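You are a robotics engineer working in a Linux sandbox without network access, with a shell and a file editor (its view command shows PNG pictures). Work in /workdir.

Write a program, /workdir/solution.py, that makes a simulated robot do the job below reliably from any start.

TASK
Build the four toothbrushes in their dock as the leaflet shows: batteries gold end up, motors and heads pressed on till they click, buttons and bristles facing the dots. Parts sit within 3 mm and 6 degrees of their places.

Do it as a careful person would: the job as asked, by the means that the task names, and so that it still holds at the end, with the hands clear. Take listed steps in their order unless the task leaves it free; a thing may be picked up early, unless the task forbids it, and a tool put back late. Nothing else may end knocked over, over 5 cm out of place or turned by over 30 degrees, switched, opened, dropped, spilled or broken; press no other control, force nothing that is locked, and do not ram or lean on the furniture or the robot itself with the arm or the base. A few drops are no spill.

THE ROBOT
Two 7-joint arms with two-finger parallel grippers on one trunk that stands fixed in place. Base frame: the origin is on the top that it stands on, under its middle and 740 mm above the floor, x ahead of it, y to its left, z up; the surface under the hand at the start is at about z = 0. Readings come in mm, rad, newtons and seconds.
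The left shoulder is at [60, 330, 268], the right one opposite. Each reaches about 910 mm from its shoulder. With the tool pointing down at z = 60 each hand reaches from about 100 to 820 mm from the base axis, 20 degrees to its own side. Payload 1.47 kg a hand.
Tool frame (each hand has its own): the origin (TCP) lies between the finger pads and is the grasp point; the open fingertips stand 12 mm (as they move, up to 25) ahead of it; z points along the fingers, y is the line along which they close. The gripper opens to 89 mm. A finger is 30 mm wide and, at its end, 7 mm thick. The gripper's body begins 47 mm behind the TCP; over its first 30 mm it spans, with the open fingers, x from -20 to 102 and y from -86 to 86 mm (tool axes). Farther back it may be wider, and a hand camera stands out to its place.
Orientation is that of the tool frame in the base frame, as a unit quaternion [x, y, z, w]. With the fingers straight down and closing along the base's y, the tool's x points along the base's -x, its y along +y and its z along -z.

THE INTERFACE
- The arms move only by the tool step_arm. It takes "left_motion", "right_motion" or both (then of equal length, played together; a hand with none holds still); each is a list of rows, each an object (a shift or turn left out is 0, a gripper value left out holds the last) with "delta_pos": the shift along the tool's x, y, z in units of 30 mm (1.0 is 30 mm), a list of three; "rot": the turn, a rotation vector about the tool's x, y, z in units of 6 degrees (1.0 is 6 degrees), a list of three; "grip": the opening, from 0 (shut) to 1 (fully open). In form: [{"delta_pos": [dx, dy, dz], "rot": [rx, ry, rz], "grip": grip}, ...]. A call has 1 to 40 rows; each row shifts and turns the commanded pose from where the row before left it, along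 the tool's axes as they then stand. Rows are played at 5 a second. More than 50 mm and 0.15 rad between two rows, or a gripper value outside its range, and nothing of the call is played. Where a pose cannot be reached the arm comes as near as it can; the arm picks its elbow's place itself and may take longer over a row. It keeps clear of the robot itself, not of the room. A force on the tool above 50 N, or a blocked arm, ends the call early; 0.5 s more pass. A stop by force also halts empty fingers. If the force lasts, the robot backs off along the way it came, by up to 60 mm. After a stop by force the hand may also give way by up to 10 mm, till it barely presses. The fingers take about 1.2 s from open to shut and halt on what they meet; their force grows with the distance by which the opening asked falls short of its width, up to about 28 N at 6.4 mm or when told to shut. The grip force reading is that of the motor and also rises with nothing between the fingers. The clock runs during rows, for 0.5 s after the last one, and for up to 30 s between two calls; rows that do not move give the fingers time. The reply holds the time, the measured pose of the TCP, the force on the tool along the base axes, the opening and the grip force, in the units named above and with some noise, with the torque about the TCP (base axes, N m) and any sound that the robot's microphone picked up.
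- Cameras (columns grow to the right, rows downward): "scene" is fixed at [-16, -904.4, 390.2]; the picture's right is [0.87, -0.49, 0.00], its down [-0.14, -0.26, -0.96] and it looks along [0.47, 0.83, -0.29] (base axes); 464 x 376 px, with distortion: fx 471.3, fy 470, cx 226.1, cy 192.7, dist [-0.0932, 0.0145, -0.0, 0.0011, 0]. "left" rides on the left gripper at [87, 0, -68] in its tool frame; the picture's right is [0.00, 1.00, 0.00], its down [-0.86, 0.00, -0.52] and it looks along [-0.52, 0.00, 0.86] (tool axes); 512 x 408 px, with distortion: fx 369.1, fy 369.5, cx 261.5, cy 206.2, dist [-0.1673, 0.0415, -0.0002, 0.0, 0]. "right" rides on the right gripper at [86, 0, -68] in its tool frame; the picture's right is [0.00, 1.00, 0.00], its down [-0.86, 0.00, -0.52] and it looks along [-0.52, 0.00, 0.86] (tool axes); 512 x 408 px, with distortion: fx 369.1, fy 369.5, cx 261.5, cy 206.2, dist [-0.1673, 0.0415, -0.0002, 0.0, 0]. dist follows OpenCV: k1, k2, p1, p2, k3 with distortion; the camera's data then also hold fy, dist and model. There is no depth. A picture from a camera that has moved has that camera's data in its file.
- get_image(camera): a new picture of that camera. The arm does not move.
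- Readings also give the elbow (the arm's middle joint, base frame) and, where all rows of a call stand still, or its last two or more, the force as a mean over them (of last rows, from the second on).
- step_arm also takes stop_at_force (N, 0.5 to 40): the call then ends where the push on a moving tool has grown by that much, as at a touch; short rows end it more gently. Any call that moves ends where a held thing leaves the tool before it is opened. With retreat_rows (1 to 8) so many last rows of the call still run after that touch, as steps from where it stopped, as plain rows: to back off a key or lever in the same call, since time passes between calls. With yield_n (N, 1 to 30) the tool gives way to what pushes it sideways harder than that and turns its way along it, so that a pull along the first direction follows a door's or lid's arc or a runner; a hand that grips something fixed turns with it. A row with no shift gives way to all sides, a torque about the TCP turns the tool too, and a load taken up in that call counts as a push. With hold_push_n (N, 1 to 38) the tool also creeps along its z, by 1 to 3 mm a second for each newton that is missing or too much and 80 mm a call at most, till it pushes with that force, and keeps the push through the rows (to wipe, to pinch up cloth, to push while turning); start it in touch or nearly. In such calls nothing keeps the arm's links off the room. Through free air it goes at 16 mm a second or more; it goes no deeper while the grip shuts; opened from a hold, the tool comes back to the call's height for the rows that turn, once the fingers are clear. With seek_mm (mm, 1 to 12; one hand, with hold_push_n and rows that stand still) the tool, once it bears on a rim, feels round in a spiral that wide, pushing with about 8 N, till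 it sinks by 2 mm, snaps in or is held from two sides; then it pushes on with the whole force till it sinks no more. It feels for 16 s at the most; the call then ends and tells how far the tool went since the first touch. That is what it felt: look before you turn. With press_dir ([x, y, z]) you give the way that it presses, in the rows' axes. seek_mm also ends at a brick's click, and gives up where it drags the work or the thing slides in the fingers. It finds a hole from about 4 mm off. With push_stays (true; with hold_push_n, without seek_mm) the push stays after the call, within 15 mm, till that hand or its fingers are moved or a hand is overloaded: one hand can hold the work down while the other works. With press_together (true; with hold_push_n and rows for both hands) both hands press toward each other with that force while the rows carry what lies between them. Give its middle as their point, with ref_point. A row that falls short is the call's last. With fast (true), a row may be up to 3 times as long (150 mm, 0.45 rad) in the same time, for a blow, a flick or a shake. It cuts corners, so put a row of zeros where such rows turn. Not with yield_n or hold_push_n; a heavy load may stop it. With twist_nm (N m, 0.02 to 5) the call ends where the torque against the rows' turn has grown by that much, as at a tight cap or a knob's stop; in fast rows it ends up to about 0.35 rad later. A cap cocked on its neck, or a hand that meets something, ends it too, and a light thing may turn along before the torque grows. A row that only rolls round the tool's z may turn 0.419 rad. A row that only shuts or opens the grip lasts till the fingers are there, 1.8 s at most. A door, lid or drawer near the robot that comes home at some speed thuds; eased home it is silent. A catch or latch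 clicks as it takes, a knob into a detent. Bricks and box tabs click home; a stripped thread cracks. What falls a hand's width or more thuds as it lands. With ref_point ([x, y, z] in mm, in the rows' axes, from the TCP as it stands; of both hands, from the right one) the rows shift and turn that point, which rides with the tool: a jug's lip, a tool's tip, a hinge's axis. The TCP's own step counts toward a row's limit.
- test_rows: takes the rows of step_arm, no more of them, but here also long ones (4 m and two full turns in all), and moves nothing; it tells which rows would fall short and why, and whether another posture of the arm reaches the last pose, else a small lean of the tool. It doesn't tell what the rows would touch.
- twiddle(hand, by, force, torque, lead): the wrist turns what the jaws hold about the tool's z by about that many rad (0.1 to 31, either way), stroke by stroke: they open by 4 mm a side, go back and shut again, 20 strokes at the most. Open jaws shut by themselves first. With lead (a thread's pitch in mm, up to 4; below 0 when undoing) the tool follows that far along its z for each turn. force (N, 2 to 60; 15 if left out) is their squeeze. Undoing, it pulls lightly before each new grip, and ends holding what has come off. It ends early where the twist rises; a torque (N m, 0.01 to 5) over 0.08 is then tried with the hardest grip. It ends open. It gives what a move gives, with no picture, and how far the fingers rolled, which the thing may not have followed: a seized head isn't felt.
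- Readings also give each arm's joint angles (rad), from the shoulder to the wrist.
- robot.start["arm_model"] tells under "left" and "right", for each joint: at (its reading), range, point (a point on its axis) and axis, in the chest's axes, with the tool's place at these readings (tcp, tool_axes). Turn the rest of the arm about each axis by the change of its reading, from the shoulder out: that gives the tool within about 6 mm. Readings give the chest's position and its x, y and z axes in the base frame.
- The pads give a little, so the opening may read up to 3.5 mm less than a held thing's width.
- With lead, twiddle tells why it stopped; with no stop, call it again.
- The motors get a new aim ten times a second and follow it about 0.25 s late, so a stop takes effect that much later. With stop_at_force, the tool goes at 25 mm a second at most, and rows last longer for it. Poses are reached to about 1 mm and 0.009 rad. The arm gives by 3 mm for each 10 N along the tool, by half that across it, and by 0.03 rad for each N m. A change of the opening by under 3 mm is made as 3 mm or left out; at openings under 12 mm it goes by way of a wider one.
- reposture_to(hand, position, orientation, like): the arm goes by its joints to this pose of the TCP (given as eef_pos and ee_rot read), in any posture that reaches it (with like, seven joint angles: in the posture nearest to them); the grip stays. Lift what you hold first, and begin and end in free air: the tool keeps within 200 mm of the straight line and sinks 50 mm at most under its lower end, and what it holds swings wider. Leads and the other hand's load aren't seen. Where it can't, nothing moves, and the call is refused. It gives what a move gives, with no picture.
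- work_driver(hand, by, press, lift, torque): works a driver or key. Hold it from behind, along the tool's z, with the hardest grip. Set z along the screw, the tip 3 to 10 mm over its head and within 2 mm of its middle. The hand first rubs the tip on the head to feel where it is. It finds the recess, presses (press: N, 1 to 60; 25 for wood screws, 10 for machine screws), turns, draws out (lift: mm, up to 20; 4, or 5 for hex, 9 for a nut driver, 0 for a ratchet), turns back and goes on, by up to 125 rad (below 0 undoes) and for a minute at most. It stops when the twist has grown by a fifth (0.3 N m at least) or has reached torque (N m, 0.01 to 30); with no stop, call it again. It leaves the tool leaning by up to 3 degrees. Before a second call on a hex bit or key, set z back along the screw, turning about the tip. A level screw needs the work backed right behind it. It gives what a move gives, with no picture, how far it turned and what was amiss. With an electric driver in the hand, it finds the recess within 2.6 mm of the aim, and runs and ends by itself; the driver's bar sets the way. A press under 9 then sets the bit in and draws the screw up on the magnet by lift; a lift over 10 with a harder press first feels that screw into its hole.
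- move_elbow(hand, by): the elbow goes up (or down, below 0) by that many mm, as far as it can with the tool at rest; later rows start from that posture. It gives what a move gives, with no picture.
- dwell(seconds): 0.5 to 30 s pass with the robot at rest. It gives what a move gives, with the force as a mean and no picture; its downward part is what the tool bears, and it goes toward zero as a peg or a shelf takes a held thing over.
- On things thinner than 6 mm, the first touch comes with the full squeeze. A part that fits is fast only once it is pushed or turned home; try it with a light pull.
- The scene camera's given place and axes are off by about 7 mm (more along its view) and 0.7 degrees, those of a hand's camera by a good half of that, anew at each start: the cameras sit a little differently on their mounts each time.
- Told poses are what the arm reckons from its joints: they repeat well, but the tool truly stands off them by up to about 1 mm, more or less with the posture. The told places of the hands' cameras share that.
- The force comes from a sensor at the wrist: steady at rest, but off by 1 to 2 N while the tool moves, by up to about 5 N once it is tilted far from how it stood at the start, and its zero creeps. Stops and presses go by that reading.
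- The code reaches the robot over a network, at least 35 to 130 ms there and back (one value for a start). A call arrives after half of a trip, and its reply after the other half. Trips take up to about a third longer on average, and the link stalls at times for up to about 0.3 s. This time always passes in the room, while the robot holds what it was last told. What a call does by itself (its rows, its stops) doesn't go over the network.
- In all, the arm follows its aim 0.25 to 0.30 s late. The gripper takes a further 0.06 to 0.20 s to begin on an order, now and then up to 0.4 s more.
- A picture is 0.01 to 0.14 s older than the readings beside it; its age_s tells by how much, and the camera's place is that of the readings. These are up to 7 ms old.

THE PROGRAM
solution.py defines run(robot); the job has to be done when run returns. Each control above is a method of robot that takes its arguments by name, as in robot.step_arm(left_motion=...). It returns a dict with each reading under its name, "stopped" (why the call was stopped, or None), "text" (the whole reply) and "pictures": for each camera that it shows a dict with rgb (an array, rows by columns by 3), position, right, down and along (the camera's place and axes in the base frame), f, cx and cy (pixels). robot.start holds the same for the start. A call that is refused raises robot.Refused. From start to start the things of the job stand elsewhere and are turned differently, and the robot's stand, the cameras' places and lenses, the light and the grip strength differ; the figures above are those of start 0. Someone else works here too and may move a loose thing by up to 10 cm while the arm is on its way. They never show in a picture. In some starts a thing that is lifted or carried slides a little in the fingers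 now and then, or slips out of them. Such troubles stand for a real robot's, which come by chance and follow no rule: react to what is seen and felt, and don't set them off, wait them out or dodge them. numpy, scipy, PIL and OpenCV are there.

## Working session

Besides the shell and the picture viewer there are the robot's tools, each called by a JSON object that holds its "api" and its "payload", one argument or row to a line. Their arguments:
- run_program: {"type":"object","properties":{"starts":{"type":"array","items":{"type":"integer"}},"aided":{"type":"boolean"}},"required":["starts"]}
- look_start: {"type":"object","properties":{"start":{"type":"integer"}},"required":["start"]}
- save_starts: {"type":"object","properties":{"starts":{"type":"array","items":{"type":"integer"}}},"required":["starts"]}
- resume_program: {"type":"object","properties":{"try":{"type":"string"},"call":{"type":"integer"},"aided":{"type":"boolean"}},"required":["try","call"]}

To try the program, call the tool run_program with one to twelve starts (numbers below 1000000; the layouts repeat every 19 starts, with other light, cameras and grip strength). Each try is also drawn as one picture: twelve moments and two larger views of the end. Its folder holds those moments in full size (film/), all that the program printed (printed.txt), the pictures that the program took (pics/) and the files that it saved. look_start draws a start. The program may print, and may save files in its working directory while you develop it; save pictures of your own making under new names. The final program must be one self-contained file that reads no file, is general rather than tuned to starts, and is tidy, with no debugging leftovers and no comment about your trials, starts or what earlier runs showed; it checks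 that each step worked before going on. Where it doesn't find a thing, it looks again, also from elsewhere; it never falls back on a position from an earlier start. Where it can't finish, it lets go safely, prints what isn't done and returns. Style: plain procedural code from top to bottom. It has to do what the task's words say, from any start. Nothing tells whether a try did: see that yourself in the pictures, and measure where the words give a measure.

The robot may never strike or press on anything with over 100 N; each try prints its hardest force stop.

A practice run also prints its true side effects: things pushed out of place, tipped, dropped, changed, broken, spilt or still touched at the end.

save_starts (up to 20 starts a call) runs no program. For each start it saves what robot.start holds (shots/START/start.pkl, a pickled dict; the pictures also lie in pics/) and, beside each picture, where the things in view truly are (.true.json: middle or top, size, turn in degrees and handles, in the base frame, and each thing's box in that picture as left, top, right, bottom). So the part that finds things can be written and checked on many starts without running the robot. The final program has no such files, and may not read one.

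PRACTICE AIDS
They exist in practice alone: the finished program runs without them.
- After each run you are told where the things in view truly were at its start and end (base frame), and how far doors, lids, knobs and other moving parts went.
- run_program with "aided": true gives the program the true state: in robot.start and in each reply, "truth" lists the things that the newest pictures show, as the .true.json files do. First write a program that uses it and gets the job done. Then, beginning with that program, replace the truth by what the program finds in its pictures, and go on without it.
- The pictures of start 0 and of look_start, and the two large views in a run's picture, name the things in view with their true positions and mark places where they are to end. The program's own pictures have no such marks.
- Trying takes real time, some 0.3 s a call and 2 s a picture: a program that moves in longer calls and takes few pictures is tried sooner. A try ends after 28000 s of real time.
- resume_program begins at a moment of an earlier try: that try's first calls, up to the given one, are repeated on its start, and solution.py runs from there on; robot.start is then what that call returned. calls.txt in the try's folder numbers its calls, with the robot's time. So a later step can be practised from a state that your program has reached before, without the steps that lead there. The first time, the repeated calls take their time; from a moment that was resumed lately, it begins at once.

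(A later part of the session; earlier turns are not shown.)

View /workdir/runs/045_start227/film.png

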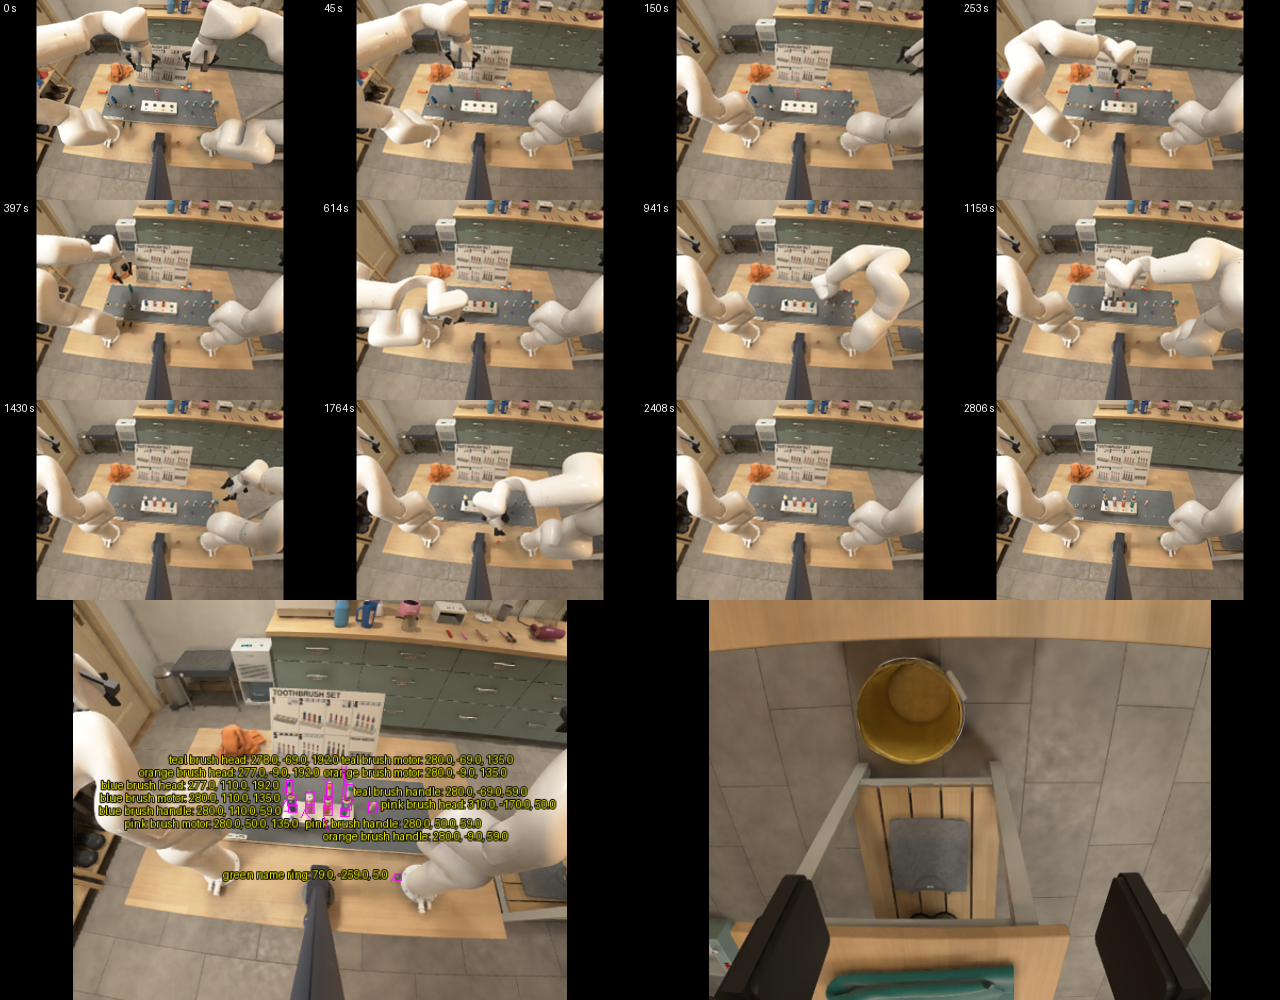

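```bash
cd /workdir && cat src/10_head.py src/20_pictures.py
```

```text
"""Builds four toothbrushes in their dock, in the order of the leaflet.

Lengths are in mm and angles in degrees, in the base frame unless a name says otherwise.
A pose is a point p and a rotation matrix R. A part's p is the middle of its lower end,
its z axis runs to its upper end, and its x axis points to the button or the bristles.
"""
import itertools
from collections import namedtuple

import cv2
import numpy as np
from scipy.optimize import least_squares, linear_sum_assignment
from scipy.spatial.distance import cdist
from scipy.spatial.transform import Rotation

# ---------------------------------------------------------------- the things

COLOURS = ('blue', 'pink', 'orange', 'teal')
RING_FOR = {'blue': 'yellow', 'pink': 'green', 'orange': 'purple', 'teal': 'red'}

# A part is a row of cylinders. 'ends' tells which of their end faces show, 'shift' moves one off the axis,
# and 'box' makes it a box with these half widths.
Band = namedtuple('Band', 'low high radius paint ends shift box', defaults=(None, (False, True), (0, 0), None))
BOTH, LOWER, NEITHER = (True, True), (True, False), (False, False)
SHAPES = {
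    'handle': [Band(0, 78, 12.5, 'own', BOTH)],
    'battery': [Band(0, 34.5, 7, 'black', LOWER), Band(34.5, 48.5, 7, 'gold')],
    'motor': [Band(0, 36.3, 12.4, 'own', LOWER), Band(36.3, 44.4, 12.4, 'white'), Band(46, 55, 5.5), Band(55, 74, 1.7)],
    'ring': [Band(0, 9, 10.3, 'own', BOTH)],
    'head': [Band(0, 10, 6.5, 'own', LOWER), Band(10, 17.5, 6.5, 'white', NEITHER), Band(17.5, 48, 4.7, 'white', NEITHER),
             Band(47, 74.5, 4.5, 'white', shift=(-0.3, 0), box=(2, 5.3)), Band(54, 73.5, 5.5, 'own', shift=(6.7, 0), box=(4.1, 4.8))],
}
BORES = {'handle': [Band(78, 78, 8)], 'ring': [Band(9, 9, 6.2)], 'battery': [Band(50, 50, 2.6)]}
BODY = {'handle': 78, 'battery': 48.5, 'motor': 46, 'ring': 9, 'head': 76}  # the length that a part rests on
BUTTON = 24  # how far up the motor its button is

# How a part is gripped: its width, the stretch that the pads may bear on, and how far above its lower end
# the pads should best end and must end at least for it to go into its place; and where its button is.
Grip = namedtuple('Grip', 'width low high best least button', defaults=[None])
GRIPS = {'handle': Grip(25, 15, 78, 45, 14), 'battery': Grip(14, 10, 48, 28, 14), 'motor': Grip(25, 8, 46, 22, 5, BUTTON),
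         'ring': Grip(20.6, 0, 9, 1.5, -1), 'head': Grip(11.5, 48, 76, 34, 20)}
HOVER = 50  # how far above a grip the hand takes its last look
STEEPEST = 65  # how far the tool may lean when it stands a part up

# Heights at a part's place: of its seat, of the rim that it must pass, of what the fingers would meet
# and of the top of all that stands there; and what shows of the thing that takes it.
Place = namedtuple('Place', 'seat rim shoulder top target')
PLACES = {
    'handle': Place(20, 48, 48, 48, [Band(48, 48, 13.3)]),
    'battery': Place(62, 98, 98, 98, [Band(60, 98, 12.5), Band(98, 98, 8)]),
    'motor': Place(98, 111, 98, 112, [Band(70, 98, 12.5, ends=NEITHER), Band(98, 110.5, 7)]),
    'ring': Place(144, 154, 144, 172, [Band(125, 144, 12.5), Band(144, 154, 5.5), Band(154, 172, 1.7)]),
    'head': Place(154, 172, 153, 172, [Band(135, 144, 12.5, ends=NEITHER), Band(144, 153, 10.3), Band(154, 172, 1.7)]),
}

# The dock's frame lies on its top, amid the holes; the dots are toward its -x.
HOLES = np.array([[0, 90., 0], [0, 30, 0], [0, -30, 0], [0, -90, 0]])
DOTS = HOLES - [34, 0, 0]
BOARD_TOP, DOCK_TOP = 12, 48
LEAFLET_WIDTH, LEAFLET_HEIGHT, LEAFLET_LEAN = 420, 265, 0.466
CLUTTER = 92  # no loose part stands taller
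# The battery cups, ring pegs and head pegs, in the frame of the board's top.
FIXTURES = [Band(0, height, radius, shift=(x, side * y)) for y in (190, 252, 314, 376)
            for x, side, radius, height in ((-45, 1, 12.7, 12), (-85, -1, 5, 9), (0, -1, 2, 16))]
# The robot's own body: the flanges of the two posts that the arms stand on, the foot of the mast between them,
# and balls (x, y, z, radius) for the mast and for the room round the posts that the robot keeps its hands out of.
FLANGES = [Band(0, 14, 62.5, shift=(60, y)) for y in (-330, 330)]
FOOT = [Band(0, 110, 55), Band(0, 110, 40, shift=(45, 0))]
MAST = [[*band.shift, z, band.radius] for band in FOOT for z in range(0, band.high, 15)]
MAST += [[-70, 0, 95, 45]] + [[(100 - z) / 4, 0, z, 40] for z in range(100, 820, 30)]
POSTS = [[60, y, z, 48] if z < 100 else [66, y, z, 62] for y in (-330, 330) for z in range(0, 280, 15)]
POSTS += [[72 + 48 * np.cos(angle), y + 48 * np.sin(angle), z, 20]
          for y in (-330, 330) for z in (45, 60, 75, 90) for angle in np.radians(range(0, 360, 15))]

# The ranges of hue, saturation and value of each paint in white light.
PAINTS = {
    'blue': ((211, 225), (.45, 1), (.2, 9)),
    'teal': ((163, 190), (.42, 1), (.2, 9)),
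    'green': ((88, 135), (.32, 1), (.2, 9)),
    'purple': ((257, 285), (.32, 1), (.22, 9)),
    'pink': ((-32, -3), (.24, .42), (.38, 9)),
    'red': ((-5, 8), (.52, 1), (.26, 9)),
    'orange': ((16, 24), (.60, 1), (.28, 9)),
    'yellow': ((45, 58), (.50, 1), (.5, 9)),
    'gold': ((36, 44), (.48, 1), (.3, 9)),
    'wood': ((27, 38), (.24, .5), (.45, 9)),
    'black': ((-180, 180), (0, 1), (0, .18)),
    'white': ((-180, 180), (0, .12), (.78, 9)),
}

FAINT, CLEAR = 0.13, 0.25  # scores of a part that may be there, and of one that is

S = {}  # what is known: the robot, its last readings, the cameras' corrections and the things
RANDOM = np.random.default_rng(0)
SIDE, OTHER = {'left': 1, 'right': -1}, {'left': 'right', 'right': 'left'}
UP = np.array([0., 0, 1])
DOWN = np.diag([-1., 1, -1])
EYE = np.array([87., 0, -68])  # a hand's camera in its tool's frame


class Trouble(Exception):
    """A step did not work out."""


# ---------------------------------------------------------------- geometry

def unit(v):
    return v / np.maximum(np.linalg.norm(v, axis=-1, keepdims=True), 1e-9)


def turn(axis, radians):
    """Rotation matrices about one axis, for one angle or many."""
    k = np.cross(np.eye(3), unit(np.array(axis, float)))
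    radians = np.asarray(radians, float)[..., None, None]
    return np.eye(3) + np.sin(radians) * k + (1 - np.cos(radians)) * (k @ k)


def about_y(degrees):
    return turn([0, 1, 0], np.radians(degrees))


def about_z(degrees):
    return turn(UP, np.radians(degrees))


def heading(v):
    return np.degrees(np.arctan2(v[..., 1], v[..., 0]))


def wrap(degrees):
    return (degrees + 180) % 360 - 180


def circle(n):
    return about_z(np.arange(n) * 360 / n)[:, :, 0]


def grid(*ranges):
    return np.stack(np.meshgrid(*ranges, indexing='ij'), -1).astype(float)


def ground(X):
    """Height of what lies under these points: table, board or dock."""
    on_board = (np.abs((X - S['board'][0]) @ S['board'][1])[..., :2] < [157, 422]).all(-1)
    on_dock = (np.abs((X - S['dock'][0]) @ S['dock'][1] + [8, 0, 0])[..., :2] < [42, 125]).all(-1)
    return np.where(on_dock, DOCK_TOP, on_board * BOARD_TOP)


def off_post(p):
    """The level way to this point from the nearer of the two posts that the arms stand on."""
    return (p - [60, np.copysign(330, p[1]), 0]) * [1, 1, 0]


def middle(part):
    return part['p'] + part['R'][:, 2] * BODY[part['kind']] / 2


def tilt_of(part):
    return np.degrees(np.arccos(np.clip(part['R'][2, 2], -1, 1)))


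def name(part):
    return f"{part['colour']} {part['kind']}"


def others(part=None):
    """The parts whose places are known, but for this one."""
    return [other for other in S['parts'] if other['state'] in ('loose', 'docked') and other is not part]


def in_front(part):
    """The known parts that may hide this one: all others but those of its own brush in the dock."""
    return [other for other in others(part) if part['state'] == 'loose' or other['state'] == 'loose' or other['hole'] != part['hole']]


def climb(score, x, spread, rounds, brood=20):
    """Improves each row of x by random steps that shrink; gives the rows and their scores."""
    rows = np.arange(len(x))
    for k in range(rounds):
        steps = RANDOM.normal(size=(len(x), brood, x.shape[1])) * (np.arange(brood) > 0)[:, None]
        trial = x[:, None] + steps * spread[:, None] * 0.75 ** k
        scores = score(trial.reshape(-1, x.shape[1])).reshape(len(x), brood)
        x = trial[rows, scores.argmax(1)]
    return x, scores.max(1)


# ---------------------------------------------------------------- pictures

def fingertip(opening):
    """How far the fingertips stand ahead of the TCP."""
    return 55 * np.sqrt(1 - ((opening - 17.9) / 110) ** 2) - 30


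def colours(view):
    return cv2.GaussianBlur(view['rgb'].astype(np.float32) / 255, (0, 0), 0.6)


def make_view(picture, hand, tool, opening):
    view = {'hand': hand, 'tool': tool, 'opening': opening, 'paints': {}, 'dist': np.array(picture['dist'], float),
            'lens': (picture['f'], picture['fy'], picture['cx'], picture['cy']),
            'told_p': np.array(picture['position'], float),
            'told_R': Rotation.from_matrix(np.stack([picture[k] for k in ('right', 'down', 'along')], 1)).as_matrix(),
            'rgb': picture['rgb']}
    view['lab'] = cv2.cvtColor(colours(view), cv2.COLOR_RGB2Lab)
    return mount(view, S['mount'][hand])


def mount(view, correction):
    """Puts the camera where it truly sits: a shift (mm) and a turn (0.01 rad) in its own axes."""
    view['p'] = view['told_p'] + view['told_R'] @ correction[:3]
    view['R'] = view['told_R'] @ Rotation.from_rotvec(correction[3:] / 100).as_matrix()
    return view


def project(view, X):
    P = (X - view['p']) @ view['R']
    depth = np.maximum(P[..., 2], 1e-3)
    x, y = np.clip(P[..., 0] / depth, -1.5, 1.5), np.clip(P[..., 1] / depth, -1.5, 1.5)
    k1, k2, p1, p2 = view['dist'][:4]
    fx, fy, cx, cy = view['lens']
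    r2 = x * x + y * y
    gain = 1 + r2 * (k1 + k2 * r2)
    return np.stack([fx * (x * gain + 2 * p1 * x * y + p2 * (r2 + 2 * x * x)) + cx,
                     fy * (y * gain + p1 * (r2 + 2 * y * y) + 2 * p2 * x * y) + cy], -1)


def on_level(view, pixels, z):
    """Where the rays through these pixels meet a level plane."""
    fx, fy, cx, cy = view['lens']
    lens = np.array([[fx, 0, cx], [0, fy, cy], [0, 0, 1]])
    xy = cv2.undistortPointsIter(pixels[:, None], lens, view['dist'], None, None, (cv2.TERM_CRITERIA_COUNT, 20, 0))
    rays = np.c_[xy[:, 0], np.ones(len(xy))] @ view['R'].T
    return view['p'] + rays * ((z - view['p'][2]) / rays[:, 2:])


def sample(image, pixels):
    """The image at these pixels, zero outside it."""
    flat = pixels.reshape(-1, pixels.shape[-2], 2).astype(np.float32)
    return cv2.remap(image, flat, None, cv2.INTER_LINEAR).reshape(pixels.shape[:-1] + image.shape[2:])


def unlike(view, paint):
    """How far each pixel's colour is from that paint: 0 within its ranges, about 100 for quite another colour."""
    if paint not in view['paints']:
        hue, saturation, value = cv2.split(cv2.cvtColor(colours(view) / S['white'][view['hand']], cv2.COLOR_RGB2HSV))
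        hues, saturations, values = PAINTS[paint]
        angle = np.radians(np.maximum(np.abs(wrap(hue - sum(hues) / 2)) - (hues[1] - hues[0]) / 2, 0))
        along, across = saturation * np.cos(angle), saturation * np.sin(angle)
        square = (along - np.clip(along, *saturations)) ** 2 + (1.5 * across) ** 2 + (value - np.clip(value, *values)) ** 2
        view['paints'][paint] = cv2.convertScaleAbs(200 * np.sqrt(square))
    return view['paints'][paint]


def paint_map(view, paint):
    """How much each pixel looks like that paint, from 0 to 1."""
    return np.clip(1 - unlike(view, paint).astype(np.float32) / {'black': 120, 'wood': 24}.get(paint, 40), 0, 1)


def blank(image, view, X, rim):
    """Blanks the convex outline of these points, and a rim of so many pixels."""
    if ((X - view['p']) @ view['R'][:, 2]).min() > 5:
        hull = cv2.convexHull(project(view, X).round().astype(np.int32))
        cv2.fillConvexPoly(image, hull, 0)
        if rim:
            cv2.polylines(image, [hull], True, 0, 2 * rim)


def band_points(part, band):
    ends = np.array([[[*band.shift, band.low]], [[*band.shift, band.high]]])
    return (ends + band.radius * circle(16)).reshape(-1, 3) @ part['R'].T + part['p']


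def open_to_view(view, known=(), fingers=True):
    """1 where a picture shows neither the fingers nor one of the known parts, else 0."""
    image = np.ones(view['rgb'].shape[:2], np.float32)
    p, R = view['tool']
    half, tip = view['opening'] / 2, fingertip(view['opening'])
    for side in (-1, 1) if fingers else ():
        for box in (((-15, 15), (half, half + 7), (tip, tip - 42)), ((-9, 9), (half, half + 13), (tip - 10, tip - 42)),
                    ((-15, 15), (half, half + 20), (tip - 38, -50))):
            blank(image, view, (grid(*box).reshape(-1, 3) * [1, side, 1]) @ R.T + p, 4)
    for part in known:
        for band in SHAPES[part['kind']]:
            blank(image, view, band_points(part, band), 1)
    return image


def from_above(views, images, masks, X):
    """Mean of the views' images at a grid of points; places that few views show count for less."""
    total, count = 0, 0.5
    for view, image, mask in zip(views, images, masks):
        pixels = project(view, X)
        total, count = total + sample(image * mask, pixels), count + sample(mask, pixels)
    return total / count


def find_edges(view, X, across, reach):
    """The strongest edge near each point, sought along 'across': its pixel, the search direction, its strength."""
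    pixels = project(view, X)
    normal = unit(project(view, X + 0.1 * across) - pixels)
    steps = np.arange(-reach - 1.5, reach + 1.51, 0.5)
    line = pixels[:, None] + steps[:, None] * normal[:, None]
    profile = sum(sample(view['lab'], line + k * (normal[:, None, ::-1] * [1, -1])) for k in (-1, 0, 1)) / 3
    slope = np.linalg.norm(profile[:, 4:] - profile[:, :-4], axis=2)
    before, here, after, steps = slope[:, :-2], slope[:, 1:-1], slope[:, 2:], steps[3:-3]
    peak = (here >= before) & (here >= after)
    best = (np.arange(len(X)), np.argmax(peak * here * np.exp(-0.7 * (steps / reach) ** 2), 1))
    bend = np.maximum(2 * here[best] - before[best] - after[best], 1e-6)
    offset = steps[best[1]] + 0.25 * np.clip((after[best] - before[best]) / bend, -1, 1)
    height, width = view['lab'].shape[:2]
    inside = ((line > 1) & (line < [width - 2, height - 2])).all((1, 2))
    return pixels + offset[:, None] * normal, normal, here[best] * peak.any(1) * inside


# ---------------------------------------------------------------- the dock and the cameras

def match_dock(view, centre, span, yaws, heights, mm):
    """Best match of the dock's top in one picture: its score and the dock's pose."""
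    template = np.zeros((104, 270), np.float32)
    template[10:94, 10:260] = 1
    for hole in HOLES:
        cv2.circle(template, (int(hole[1]) + 135, 60), 13, 0, -1)
        cv2.circle(template, (int(hole[1]) + 135, 26), 8, 0.6, -1)
    template = cv2.resize(template, None, fx=1 / mm, fy=1 / mm, interpolation=cv2.INTER_AREA)
    plan = grid(np.arange(-60 - span, 44 + span, mm), np.arange(-135 - span, 135 + span, mm), [0])[:, :, 0]
    plan[..., :2] += (mm - 1) / 2
    light = np.ascontiguousarray(view['lab'][..., 0])
    best = (-1, None)
    for R, dz in itertools.product(about_z(yaws), heights):
        pixels = project(view, plan @ R.T + centre + dz * UP).astype(np.float32)
        flat = cv2.remap(light, pixels, None, cv2.INTER_LINEAR, borderMode=cv2.BORDER_REPLICATE)
        _, score, _, (column, row) = cv2.minMaxLoc(cv2.matchTemplate(flat, template, cv2.TM_CCOEFF_NORMED))
        if score > best[0]:
            best = (score, (centre + R @ [row * mm - span, column * mm - span, dz], R))
    return best


def dock_marks(view, dock, mask):
    """The holes and dots that a picture shows whole: their places on the dock and their pixels."""
    ring = circle(32)
    design = np.c_[ring[:, :2], np.ones(len(ring))]
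    marks, pixels = [], []
    for mark, nominal in [(hole, 13.3) for hole in HOLES] + [(dot, 8.0) for dot in DOTS]:
        centre, radius = dock[0] + dock[1] @ mark, nominal
        for reach in (6, 3, 2):
            edge, _, strength = find_edges(view, centre + radius * ring, ring, reach)
            radial = ((on_level(view, edge, centre[2]) - centre) * ring).sum(1) - radius
            usable = weight = (strength > 4) * (sample(mask, edge) > 0.9) * 1.0
            for scale in (2, 1, 0.5, 0.3):
                x = np.linalg.lstsq(design * weight[:, None], radial * weight, rcond=None)[0]
                weight = usable / np.sqrt(1 + ((radial - design @ x) / scale) ** 4)
            centre, radius = centre + [x[0], x[1], 0], radius + x[2]
        if (weight > 0.7).mean() > 0.8 and abs(radius - nominal) < 1.5:
            marks.append(mark)
            pixels.append(project(view, centre))
    return np.array(marks), np.array(pixels)


def calibrate(hand, views):
    """Finds how this hand's camera sits on its mount, and the dock's pose, from pictures of the dock; tells if it could."""
    centre, R = S['dock']
    seen = []
    for view in views:
        score, dock = match_dock(view, centre, 36, heading(R[:, 0]) + np.arange(-3, 4, 3), range(-16, 17, 4), 1)
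        marks, pixels = dock_marks(view, dock, open_to_view(view))
        if score > 0.6 and len(marks) >= 3:
            seen.append((view, marks, pixels))
    if len(seen) < 4:
        return False

    def misfit(x):
        errors = [project(mount(view, x[:6]), marks @ about_z(x[9]).T + x[6:9]) - pixels for view, marks, pixels in seen]
        return np.concatenate([e.ravel() for e in errors] + [0.01 * x[:6]])

    x = least_squares(misfit, np.r_[np.zeros(6), centre, heading(R[:, 0])], loss='soft_l1', f_scale=0.5).x
    S['mount'][hand] = x[:6]
    S['dock'] = (np.array([x[6], x[7], DOCK_TOP]), about_z(x[9]))
    for view in views:
        mount(view, x[:6])
    return True


def balance(hand, views):
    """Takes the camera's exposure and colour cast from the grey mat."""
    mat = grid(np.linspace(-140, 140, 20), np.linspace(-400, 400, 40), [0]).reshape(-1, 3)
    mat = mat @ S['board'][1].T + S['board'][0]
    mat = mat[ground(mat) == BOARD_TOP]
    greys = [sample(colours(view), project(view, mat))[sample(open_to_view(view), project(view, mat)) > 0.99]
             for view in views]
    S['white'][hand] = (np.median(np.concatenate(greys), 0) / [0.51, 0.525, 0.55]).astype(np.float32)


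def read_dots(views):
    """The colour of the dot beside each hole."""
    dots = (DOTS[:, None] + 4 * circle(8)) @ S['dock'][1].T + S['dock'][0]
    masks = [open_to_view(view) for view in views]
    votes = [from_above(views, [paint_map(view, colour) for view in views], masks, dots).mean(1) for colour in COLOURS]
    return [COLOURS[i] for i in linear_sum_assignment(-np.array(votes).T)[1]]
```

```bash
cd /workdir && cat src/60_plan.py
```

```text
# ---------------------------------------------------------------- choosing grips and places

def grip_lines(part, direct):
    """The lines along which the pads can bear on a part: start, direction, the tool's headings, measures, cost."""
    kind, p, R = part['kind'], part['p'], part['R']
    cornered = not direct and np.linalg.norm(off_post(middle(part))) < 125  # then any hold will do to draw it out
    if abs(R[2, 2]) > 0.99:
        yaws = heading(R[:, 0]) + np.array([0, 180]) if kind == 'head' else np.arange(0, 360, 15)
        return [(p + aside * unit(off_post(p)), R[:, 2], yaws, GRIPS[kind], aside) for aside in ([0, 3] if cornered else [0])]
    yaws = heading(R[:, 2]) + np.array([0, 180])
    lines = [(p, R[:, 2], yaws, GRIPS[kind]._replace(low=0) if cornered and kind != 'head' else GRIPS[kind], 0)]
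    if kind == 'head':
        on_side = abs(R[2, 1]) > abs(R[2, 0])
        if on_side or R[2, 0] > 0:  # on its side it is gripped across the bristles, on its back beside them
            lines = [(p + 4 * R[:, 0], R[:, 2], yaws, GRIPS[kind]._replace(width=14 if on_side else 12), 0)]
        lines.append((p, R[:, 2], yaws, Grip(13, 0, 17, 0, 99), 3))
    if abs(R[2, 2]) < (0.3 if kind == 'ring' else 0.12):
        length, radius = max(BODY[kind], SHAPES[kind][-1].high), SHAPES[kind][0].radius
        by_ends = Grip(length, radius - 5, radius + (10 if kind == 'ring' else 5), 0, 99)
        lines.append((p + R[:, 2] * length / 2 - radius * UP, UP, yaws + 90, by_ends, 0 if kind == 'ring' else 4))
    return lines


def pad_places(start, direction, grip, R, direct, tight):
    """Points for a tool with this orientation at which the pads bear well on the line, and what each costs."""
    axis, tip = direction @ R, fingertip(grip.width)
    offsets = grid(np.arange(-24, 24.1, 2), [0], tip - np.arange(-14, 38, 1)).reshape(-1, 3)
    foot = offsets - axis * (grip.low + grip.high) / 2
    along = np.arange(0.5, grip.high)
    X = foot[:, None] + along[:, None] * axis
    covered = (np.abs(X[..., 0]) < 15) & (X[..., 2] < tip) & (X[..., 2] > tip - 40)
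    bearing = covered & (along > grip.low)
    contact = bearing.sum(1)
    under = ((grid([-15, 15], [0], [tip, tip - 40]).reshape(4, 3) - foot[:, None]) @ axis).min(1)
    off_centre = np.abs((X[..., 0] * bearing).sum(1)) / np.maximum(contact, 1)
    cost = 0.25 * np.maximum(min(20, grip.high - grip.low) - contact, 0) + 0.12 * off_centre
    ok = contact >= min(8, (grip.high - grip.low) / 2) / (1 + tight)
    if grip.button:
        cost += 2.5 * (covered & (np.abs(along - grip.button) < 4)).any(1)
    if grip.least == 99 and grip.width > 20:
        ok &= (contact >= grip.high - grip.low - 1 - 2 * tight) & (off_centre < 11 + 2 * tight)
    if direct:
        ok &= under >= grip.least
        cost += 0.08 * np.abs(under - grip.best)
    else:
        cost += 0.03 * np.abs(X[:, len(along) // 2, 0]) + 0.03 * np.abs(X[:, len(along) // 2, 2] - tip + 10)
    return -foot[ok] @ R.T + start, cost[ok]


def lean_to_stand(in_hand):
    """How far the tool leans when the held part stands upright."""
    return np.degrees(np.arccos(np.clip(-in_hand[1][2, 2], -1, 1)))


def grasps(part, balls, direct):
    """Ways to grip a part that touch nothing else, the best first; if 'direct', only those fit for its place."""
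    found, tight = [], part['hemmed_in'] and not direct
    own = surface(part['p'], part['R'], SHAPES[part['kind']])
    beside = balls[cdist(balls[:, :3], own).min(1) > 0.01]
    for start, direction, yaws, grip, extra in grip_lines(part, direct):
        pitches = np.arange(-60, 61, 15) if len(yaws) > 2 and not tight else np.arange(-60, 61, 7.5)
        for yaw, pitch in itertools.product(yaws, pitches):
            R = about_z(yaw) @ about_y(pitch) @ DOWN
            lean = lean_to_stand((None, R.T @ part['R']))
            if direct and lean > {'head': 4, 'ring': 46}.get(part['kind'], STEEPEST):
                continue
            points, costs = pad_places(start, direction, grip, R, direct, tight)
            costs = costs + extra + (pitch / 30) ** 2 + direct * (lean / 30) ** 2 + abs(wrap(yaw)) / 400
            costs += 3 * (direct and abs(unit(EYE - 10 * UP) @ R.T @ part['R'][:, 2]) > 0.92)  # seen end on, a slide is hard to tell
            used_before = sum(axis @ R.T @ part['R'][:, 2] > 0.998 for axis in part['regrips'])
            costs += 0 if direct else 3 * used_before
            choices, shut = [], gripper_boxes(grip.width)
            for play in (min(16, 89 - grip.width), 5 if tight else 9):
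                boxes = gripper_boxes(grip.width + play)
                free = np.flatnonzero(np.minimum(ground_gap(points, R, boxes), ground_gap(points, R, shut)) > 1.2 - 0.6 * tight)
                free = free[np.argsort(costs[free])]
                for i in np.r_[free[:2], free[2:300:12], free[300::12 if tight else 9999]].astype(int):
                    cost = costs[i] + (play < 10) * 0.7
                    if choices and cost > min(choices)[0]:
                        break
                    gap = gripper_gap(points[i], R, boxes, balls)
                    if gap > 1.8 - 0.8 * tight and gripper_gap(points[i], R, shut, beside) > 0.5:
                        choices.append((cost + 0.5 * max(8 - gap, 0), i, play))
            if choices:
                cost, i, play = min(choices)
                found.append({'cost': cost, 'p': points[i], 'R': R, 'width': grip.width, 'opening': grip.width + play,
                              'in_hand': ((part['p'] - points[i]) @ R, R.T @ part['R']), 'down': -R[2]})
    return sorted(found, key=lambda grasp: grasp['cost'] + RANDOM.uniform(0, 0.8 * part['setbacks']))


def can_take(hand, grasp, balls):
    """Whether this hand can come in to a grip: from above or, beside a post, from as steeply as that allows."""
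    p, R, boxes = grasp['p'], grasp['R'], gripper_boxes(grasp['opening'])
    outward = np.cross(R[:, 1], UP)
    outward *= np.sign(outward @ off_post(p))
    slants = np.radians((0, 25, 50, 75) if np.linalg.norm(off_post(p)) < 140 else [0])
    backs = [HOVER * (np.cos(slant) * UP + np.sin(slant) * outward) for slant in slants]
    gaps = [min(gripper_gap(p + share * back, R, boxes, balls) for share in (0.25, 0.5, 0.75, 1)) for back in backs]
    grasp['back'] = backs[np.minimum(gaps, 10).argmax()]
    return max(gaps) > 0 and posture(hand, p, R, balls, grasp['back']) is not None


def levelled(up):
    """The tool's orientation, at heading 0, at which this direction of the tool's frame points up."""
    return DOWN @ Rotation.align_vectors([-UP], [up])[0].as_matrix()


def lowest_height(part, grasp):
    """How far down the held part's lower end can go in its place before the fingers meet something."""
    place, tip = PLACES[part['kind']], fingertip(grasp['width'])
    under = ((grid([-15, 15], [0], [tip]).reshape(2, 3) - grasp['in_hand'][0]) @ grasp['in_hand'][1][:, 2]).min()
    return max(place.seat, place.shoulder + (0.3 if part['kind'] == 'ring' else 2) - under)


def dock_poses(hand, part, grasp, balls):
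    """Poses of the tool that hold the part in its place and can be reached, the best first."""
    foot, turned = grasp['in_hand']
    level, front = levelled(turned[:, 2]), heading(-S['dock'][1][:, 0])
    yaws = [front - heading(level @ turned[:, 0])] if part['kind'] == 'head' else front + np.arange(0, 360, 15)
    boxes, choices = gripper_boxes(grasp['width'] + 10), []
    for yaw in yaws:
        R = about_z(yaw) @ level
        p = place_of(part, lowest_height(part, grasp)) - R @ foot
        gap = gripper_gap(p + 6 * UP, R, boxes, balls)
        if gap > 2 and ground_gap(p[None], R, boxes)[0] > 0:
            choices.append((abs(wrap(yaw)) / 60 + 0.5 * max(6 - gap, 0), p, R))
    for _, p, R in sorted(choices, key=lambda choice: choice[0]):
        if posture(hand, p, R, balls, 60 * UP) is not None:
            yield p, R


def free_spots(hand, balls):
    """Level spots on this hand's side with room all round, the best first."""
    spots = plan_grid(np.array([360, S['board'][0][1]]), (180, 480), 0, 20).reshape(-1, 3)
    spots[:, 2] = ground(spots)
    spots = spots[(spots[:, 2] < DOCK_TOP) & (spots[:, 1] * SIDE[hand] > -120) & may_hold_part(spots[None])[0]]
    room = (cdist(spots[:, :2], balls[:, :2]) - balls[:, 3])[:, balls[:, 2] < 200].min(1)
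    cost = -np.minimum(room, 70) + np.linalg.norm(spots - [380, 150 * SIDE[hand], 0], axis=1) / 20
    chosen = []
    for i in np.argsort(cost):
        if len(chosen) < 6 and room[i] > 25 and all(np.linalg.norm(spots[i] - spot) > 70 for spot in chosen):
            chosen.append(spots[i])
    return chosen


def rest_poses(hand, part, grasp, balls):
    """Poses of the tool for setting the held part down in the open: standing if the grip allows it, else lying."""
    kind, (foot, turned) = part['kind'], grasp['in_hand']
    axis, lean = turned[:, 2], lean_to_stand(grasp['in_hand'])
    if kind == 'ring':
        axis, lean = (axis, lean) if lean < 90 else (-axis, 180 - lean)
        up = turn(np.cross(-UP, axis + [1e-6, 0, 0]), np.radians(min(lean, 38))) @ -UP
    else:
        up = axis if lean < STEEPEST else unit(axis * axis[2] - UP + [1e-6, 0, 0])
    if -up[2] < np.cos(np.radians(STEEPEST)):
        return
    rise = abs(axis @ up)
    height = rise * BODY[kind] / 2 + np.sqrt(max(1 - rise ** 2, 0)) * SHAPES[kind][0].radius
    boxes = gripper_boxes(grasp['width'] + 10)
    for spot, yaw in itertools.product(free_spots(hand, balls), (0, 180, 90, -90, 45, -45, 135, -135)):
        R = about_z(yaw) @ levelled(up)
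        p = spot + height * UP - R @ (foot + turned[:, 2] * BODY[kind] / 2)
        drop = max(1 - ground_gap(p[None], R, boxes)[0], 0)
        p = p + drop * UP
        body = surface(p + R @ foot, R @ turned, SHAPES[kind])[::9]
        if (drop < (12 if kind == 'ring' else 2 if rise > 0.9 else 6) and gripper_gap(p, R, boxes, balls) > 6
                and ball_gap(np.c_[body, np.zeros(len(body))], balls) > 15 and posture(hand, p, R, balls, HOVER * UP) is not None):
            yield p, R


def ways_to_take(part, aims):
    """Hands and grips for a part, a few for each aim: True is to put it in its place, False to set it down."""
    first = nearer_hand(middle(part))
    for direct, hand in itertools.product(aims, (first, OTHER[first])):
        if np.linalg.norm(middle(part)[:2] - S['model'][hand]['point'][0][:2]) > 800:
            continue
        park(OTHER[hand])
        balls = obstacles(hand, middle(part))
        around = obstacles(hand, place_of(part, PLACES[part['kind']].rim), part)
        ways = grasps(part, balls, direct)
        if direct:
            ways = [grasp for grasp in ways if grasp['cost'] < 10.5]
        else:
            ways.sort(key=lambda grasp: lean_to_stand(grasp['in_hand']) > STEEPEST and part['kind'] != 'ring')
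        good = (grasp for grasp in ways[:80] if can_take(hand, grasp, balls)
                and next((dock_poses if direct else rest_poses)(hand, part, grasp, around), None))
        for grasp in itertools.islice(good, 8):
            yield hand, grasp, direct


def suits_next_grip(part, p, R):
    """Whether the part, set down from this pose of the tool, could then be gripped for its place or so as to stand it up."""
    foot, turned = part['grasp']['in_hand']
    rested = {**part, 'p': p + R @ foot, 'R': R @ turned, 'hemmed_in': False}
    balls = obstacles(part['hand'], middle(rested))
    return part['kind'] == 'ring' or any(can_take(part['hand'], grasp, balls) for grasp in grasps(rested, balls, tilt_of(rested) < 5)
                                         if grasp['cost'] < 8 and lean_to_stand(grasp['in_hand']) < 50)


def ways_to_drag(hand, part):
    """Ways to drag a part toward more room under the shut fingertips, the best first: the tool's pose and its shift."""
    spot, boxes, balls = middle(part), gripper_boxes(0), obstacles(hand, middle(part), part)
    body = surface(part['p'], part['R'], SHAPES[part['kind']])
    top = np.r_[spot[:2], body[np.linalg.norm((body - spot)[:, :2], axis=1) < 11, 2].max()]
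    higher = balls[(balls[:, 2] > top[2]) & (balls[:, 2] < 200)]
    steps = np.linspace(0, 1, 6)[:, None]

    def room(shift):
        return (cdist((body[::9] + shift)[:, :2], higher[:, :2]) - higher[:, 3]).min()

    shifts = [shift for length in (18, 30, 60) for shift in length * circle(16)
              if (np.abs(ground(spot + steps * shift) - ground(spot)) <= BOARD_TOP).all()
              and all(room(part_way) > min(room(0), 2) for part_way in steps[1:] * shift)]
    for shift in sorted(shifts, key=room, reverse=True)[:12]:
        for pitch, yaw in itertools.product(sorted(range(-60, 61, 10), key=abs), range(0, 360, 15)):
            R = about_z(yaw) @ about_y(pitch) @ DOWN
            p = top + 8 * unit(shift) * (part['kind'] == 'ring') - R @ [-15 * np.sign(R[2, 0].round(2)), 0, fingertip(0)]
            path = np.r_[p + steps * shift, p + steps * HOVER * UP]
            if (ground_gap(path, R, boxes).min() > 2 and all(gripper_gap(point, R, boxes, balls) > 2 for point in path)
                    and posture(hand, p, R, balls, HOVER * UP) is not None):
                yield p, R, shift
                break
```

```bash
cd /workdir && cat src/70_steps.py src/90_run.py
```

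```text
# ---------------------------------------------------------------- handling the parts

def close_on(hand, width):
    """Shuts the fingers and tells whether they hold something that wide."""
    call('step_arm', **{hand + '_motion': [{'grip': 0}]})
    return -3.5 < opening_of(hand) - width < 2.5


def let_go(part, state):
    """Opens the fingers a little, notes where the part is left, and lifts the hand clear of it."""
    (p, R), (foot, turned) = pose(part['hand']), part['grasp']['in_hand']
    part.update(p=p + R @ foot, R=R @ turned, state=state)
    S['held'] = None
    set_opening(part['hand'], part['grasp']['width'] + 10)
    move(part['hand'], p + 45 * UP, mm=10)


def pick(part, aims=(True, False)):
    """Takes a loose part, and tells whether the grip is fit for putting it in its place."""
    for hand, grasp, direct in ways_to_take(part, aims):
        set_opening(hand, grasp['opening'])
        if reach(hand, grasp['p'], grasp['R'], grasp['back']):
            break
    else:
        part['hemmed_in'] = True
        raise Trouble(f'there is no way to grip the {name(part)}')

    views = [picture(hand)]
    before = dict(part)
    refine(part, views, 1)
    if shows(part, views) < min(FAINT, 0.5 * part['score']) - 0.04 * part['setbacks']:
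        raise Trouble(f'the {name(part)} is not where it was')
    axis = 2 if abs(part['R'][2, 2]) < 0.9 else 0
    swivel = about_z(wrap(heading(part['R'][:, axis]) - heading(before['R'][:, axis])) * (axis == 2 or part['kind'] == 'head'))
    p, R = middle(part) + swivel @ (grasp['p'] - middle(before)), swivel @ grasp['R']
    p[2] = grasp['p'][2]

    settle(hand, p + grasp['back'] / 2, R)
    move(hand, p, R, 3, stop_at_force=5)
    if (pose(hand)[0] - p) @ unit(grasp['back']) > 2.5 or not close_on(hand, grasp['width']):
        set_opening(hand, grasp['opening'])
        move(hand, p + grasp['back'])
        raise Trouble(f'the fingers missed the {name(part)}')

    foot, turned = grasp['in_hand']
    if part['kind'] == 'head':
        front = turned[:, 0] @ np.array([[0, 1, 0], np.cross([0, 1, 0], turned[:, 2])]).T
        turned = turned @ about_z(np.round(heading(front) / 90) * 90 - heading(front)).T
    grasp.update(p=p, R=R, in_hand=(foot + (p - pose(hand)[0])[2] * R[2], turned))
    part.update(state='held', grasp=grasp, hand=hand, carried=False, hemmed_in=False)
    S['held'] = part
    move(hand, p + grasp['back'], mm=12)
    check_hold()
    return direct


def set_down(part):
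    """Sets the held part down in the open, from where it can be taken with a better grip, or else where it was."""
    hand, grasp = part['hand'], part['grasp']
    part['regrips'].append(grasp['in_hand'][1][:, 2])
    look_at_held(part)
    poses = list(itertools.islice(rest_poses(hand, part, grasp, obstacles(hand)), 16))
    for p, R in itertools.chain((rest for rest in poses if suits_next_grip(part, *rest)), poses, [(grasp['p'], grasp['R'])]):
        if reach(hand, p, R, HOVER * UP):
            break
    else:
        p, R = pose(hand)[0] * [1, 1, 0], pose(hand)[1]
    move(hand, p - UP, R, 3, stop_at_force=4)
    check_hold()
    let_go(part, 'loose')


def drag_out(part):
    """Drags a part that the fingers cannot get round toward the open."""
    first = nearer_hand(middle(part))
    for hand in (first, OTHER[first]):
        park(OTHER[hand])
        for p, R, shift in ways_to_drag(hand, part):
            set_opening(hand, 0)
            if reach(hand, p, R, HOVER * UP):
                settle(hand, p + 8 * UP, R)
                if move(hand, p - 6 * UP, R, 1, stop_at_force=3):
                    lift(hand, -1.2)
                    move(hand, pose(hand)[0] + shift, mm=4, stop_at_force=10)
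                lift(hand, HOVER)
                return


def make_room(part):
    """Takes the nearest loose neighbour of a part elsewhere or, if there is none, drags the part itself."""
    near = [other for other in others(part) if other['state'] == 'loose' and not other.get('moved_aside')]
    other = min(near, key=lambda other: np.linalg.norm(middle(other) - middle(part)), default=None)
    if other and np.linalg.norm(middle(other) - middle(part)) < 80:
        other['moved_aside'] = True
        inspect(other)
        pick(other, (False,))
        set_down(other)
    else:
        drag_out(part)


def carry_to_place(part):
    """Brings the held part over its place, and gives a picture from there."""
    hand, place, grasp = part['hand'], PLACES[part['kind']], part['grasp']
    poses = itertools.islice(dock_poses(hand, part, grasp, obstacles(hand, place_of(part, place.rim))), 6)
    if not any(reach(hand, p, R, (place.top + 36 - lowest_height(part, grasp)) * UP) for p, R in poses):
        raise Trouble(f'the {name(part)} cannot be brought to its place')
    part['carried'] = True
    return look_at_held(part)


def look_at_held(part):
    view = picture(part['hand'])
    check_hold()
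    fit_held(part, view)
    return view


def line_up(part, view, height):
    """Brings the held part's lower end upright to this height over its target, and gives that target."""
    target, _ = fit_target(part, view)
    foot, turned = part['grasp']['seen']
    R = Rotation.align_vectors([UP], [part['R'][:, 2]])[0].as_matrix() @ view['tool'][1]
    if part['kind'] == 'head':
        R = about_z(heading(-S['dock'][1][:, 0]) - heading(R @ turned[:, 0])) @ R
    settle(part['hand'], target + height * UP - R @ foot, R)
    return target


def insert(part):
    """Carries the held part to its place and lowers it in, feeling round for the opening if it meets the rim."""
    hand, place, grasp = part['hand'], PLACES[part['kind']], part['grasp']
    view = carry_to_place(part)
    if not (fit_dock([view]) and part['kind'] == 'handle' or fit_target(part, view)[1]):
        check_dock(OTHER[hand])
        below = part_below(part)
        if below and not is_seated(below):
            below.update(state='lost', clicked=False, done=False)
            raise Trouble(f'the {name(below)} is no longer in its place')
        view = carry_to_place(part)
    line_up(part, view, place.top + 12)
    target = line_up(part, look_at_held(part), place.rim + 3)

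    # The camera tells least about the direction in which it looks, so the opening is sought mostly along that.
    R = pose(hand)[1]
    spots = grid(np.arange(-5, 5.1, 0.25), np.arange(-3, 3.1, 0.25), [0]).reshape(-1, 3)
    chance = (1 + ((spots / [1.8, 1, 1]) ** 2).sum(1)) ** -2.5
    spots = spots @ about_z(heading(R[:, 0])).T + target - R @ grasp['seen'][0] * [1, 1, 0]
    near = np.exp(-(cdist(spots, spots) / 0.7) ** 4)

    def depth():
        return place.rim - (pose(hand)[0] + R @ grasp['in_hand'][0])[2]

    for attempt in range(28):
        move(hand, pose(hand)[0] - (place.rim - depth() - lowest_height(part, grasp) + 0.5) * UP, mm=1.5, stop_at_force=4)
        check_hold()
        if depth() < 4.5 and (attempt % 5 == 0 or depth() < -2):
            look_at_held(part)
        if depth() >= 4.5:
            return
        p = pose(hand)[0] * [1, 1, 0]
        chance *= 1 - 0.85 * near[np.linalg.norm(spots - p, axis=1).argmin()]
        lift(hand, max(depth(), 0) + 2.5)
        move(hand, pose(hand)[0] + spots[(near @ chance).argmax()] - p, stop_at_force=4)
    lift(hand, place.top + 25 - place.rim)
    raise Trouble(f'the {name(part)} would not go in')


def press_home(part):
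    """Presses the gripped part down, harder each time, till it clicks."""
    for force in (18, 24, 30):
        if not part['clicked']:
            call('step_arm', **{part['hand'] + '_motion': [{'delta_pos': [0, 0, 0]}] * 6}, hold_push_n=force)


def is_seated(part):
    """Looks whether a part sits in its place, from a second side if the first leaves a doubt."""
    spot = place_of(part, PLACES[part['kind']].top)
    for bearing in (180, 0):
        for view in look_round(part['hand'], spot, (bearing,), 200, 45 if bearing else 25):
            fit_dock([view])
            if fit_seated(part, view):
                if part['kind'] == 'handle' and bore_shows(part, [view]) < 0:
                    turn_over(part)
                return True
    return False


def bring(part):
    """Brings a part from wherever it lies into its place."""
    if part['hemmed_in'] and part['setbacks'] > 2 and part['state'] == 'loose':
        make_room(part)
    for _ in range(4):
        inspect(part)
        if pick(part):
            break
        set_down(part)
    else:
        raise Trouble(f'the {name(part)} could not be set down for a better grip')
    insert(part)
    if part['kind'] == 'head':
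        press_home(part)
    let_go(part, 'docked')
    if not is_seated(part):
        part['state'] = 'lost'
        raise Trouble(f'the {name(part)} does not sit in its place')
    if tilt_of(part) > 90:
        part['state'] = 'loose'
        pick(part, (False,))
        raise Trouble(f'the {name(part)} was put in upside down')


# ---------------------------------------------------------------- turning and pressing in the dock

def reach_round(part, height):
    """Lowers the open fingers to this height on a part in the dock, with the camera before it; gives the tool's pose."""
    p, R = part['p'] + (height + fingertip(GRIPS[part['kind']].width)) * UP, S['dock'][1] @ DOWN
    for hand in (part['hand'], OTHER[part['hand']]):
        set_opening(hand, GRIPS[part['kind']].width + 10)
        if reach(hand, p, R, HOVER * UP):
            part['hand'] = hand
            settle(hand, p + 20 * UP, R)
            settle(hand, p, R)
            return p, R
    raise Trouble(f'the {name(part)} cannot be reached in the dock')


def turn_hand(hand, degrees):
    """Turns the upright tool on the spot."""
    rows = int(abs(degrees) / 15) + 1
    call('step_arm', **{hand + '_motion': [{'rot': [0, 0, float(-degrees / rows / 6)]}] * rows})


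def off_the_dot(bearing):
    return wrap(heading(-S['dock'][1][:, 0]) - bearing)


def click_motor(motor):
    """Turns the motor on its handle till the button faces the dot, and presses it home."""
    p, R = reach_round(motor, 30)
    hand = motor['hand']
    for attempt in range(12):
        bearing = button_bearing(motor, picture(hand))
        error = 100 * SIDE[hand] if bearing is None else off_the_dot(bearing)
        motor['done'] = motor['clicked'] and abs(error) < 2 + attempt / 6
        if motor['done']:
            break
        if error * SIDE[hand] < -15:
            turn_hand(hand, -error)
        if not close_on(hand, 25):
            break
        turn_hand(hand, error)
        if abs(error) < 15:
            press_home(motor)
        set_opening(hand, 35)
        settle(hand, p, R)
    set_opening(hand, 35)
    lift(hand, HOVER)


def click_head(head, degrees=0):
    """Grips a head on its motor, presses it home and turns it, with the whole brush, by so much."""
    reach_round(head, 48)
    hand = head['hand']
    turn_hand(hand, -degrees)
    if close_on(hand, GRIPS['head'].width):
        press_home(head)
        turn_hand(hand, degrees)
    set_opening(hand, GRIPS['head'].width + 10)
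    lift(hand, HOVER)


def face_the_dot(head):
    """Checks that a brush's bristles and button face the dot, turns it if they don't, and tells whether they do."""
    motor = part_below(part_below(head))
    for _ in range(3):
        front = look_round(head['hand'], place_of(head, 165), (180,), 200, 45)
        refine(head, look_round(head['hand'], place_of(head, 180), (180,), 170, 15))
        bearings = [heading(head['R'][:, 0])] + [button_bearing(motor, view) for view in front]
        errors = np.array([off_the_dot(bearing) for bearing in bearings if bearing is not None])
        if np.abs(errors).max() < 4.5 or abs(errors.mean()) < 2:
            break
        click_head(head, errors.mean())
    return np.abs(errors).max() < 6


def install(part):
    """Does what is left to do for one part."""
    S['at_work'] = part
    if part['state'] != 'docked':
        bring(part)
    if part['kind'] == 'motor':
        click_motor(part)
    elif part['kind'] == 'head':
        if not part['clicked']:
            click_head(part)
        part['done'] = part['clicked'] and face_the_dot(part)
    else:
        part['done'] = True
    if not part['done']:
        if not is_seated(part):
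            part['state'] = 'lost'
        raise Trouble(f'the {name(part)} is not yet clicked on facing its dot')


def recover(part):
    """After a setback: empties the hand, and finds out where a part that was lost has gone."""
    if S['held']:
        set_down(S['held'])
    if part['state'] == 'lost' and part.get('carried') and is_seated(part):
        part['state'] = 'docked'
    if any(other['state'] == 'lost' for other in S['parts']):
        survey()


# ---------------------------------------------------------------- the job

def attempt(step, *arguments):
    """Runs a step; if it fails, prints why. Tells whether it worked."""
    try:
        step(*arguments)
        return True
    except (Trouble, S['robot'].Refused, ValueError, cv2.error) as trouble:  # the last two: a fit had nothing to go by
        print(f'Setback: {trouble}')
        return False


def next_part():
    """The part that is due by the leaflet's order; one that keeps giving trouble waits for the others of its kind."""
    ready = [part for part in S['parts'] if not part['done'] and part['setbacks'] < 8
             and (part['kind'] == 'handle' or part_below(part)['state'] == 'docked')]
    return min(ready, key=lambda part: (list(SHAPES).index(part['kind']), part['setbacks'] // 3), default=None)


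def run(robot):
    S.update(robot=robot, last=robot.start, model=robot.start['arm_model'], chest=np.array(robot.start['chest position']),
             mount={hand: np.zeros(6) for hand in SIDE}, white={}, parts=[], cloths=[], decoys=[], held=None, at_work={})
    # Till they are found, the hands keep clear of these as if they stood in the middle of the work space.
    S.update(dock=(np.array([310., 0, DOCK_TOP]), np.eye(3)), board=(np.array([340., 0, BOARD_TOP]), np.eye(3)),
             leaflet=(np.array([490., 0, 0]), np.eye(3)))
    if not any(attempt(get_bearings) for _ in range(3)):
        print('Not done: none of the toothbrushes is built.')
        return

    while part := next_part():
        if not attempt(install, part):
            part['setbacks'] += 1
            any(attempt(recover, part) for _ in range(3))

    for hand in SIDE:
        attempt(park, hand)
    left = [f"{name(part)} of brush {part['hole'] + 1}" for part in S['parts'] if not part['done']]
    print('Not done: ' + ', '.join(left) if left else 'All four toothbrushes are built.')
```

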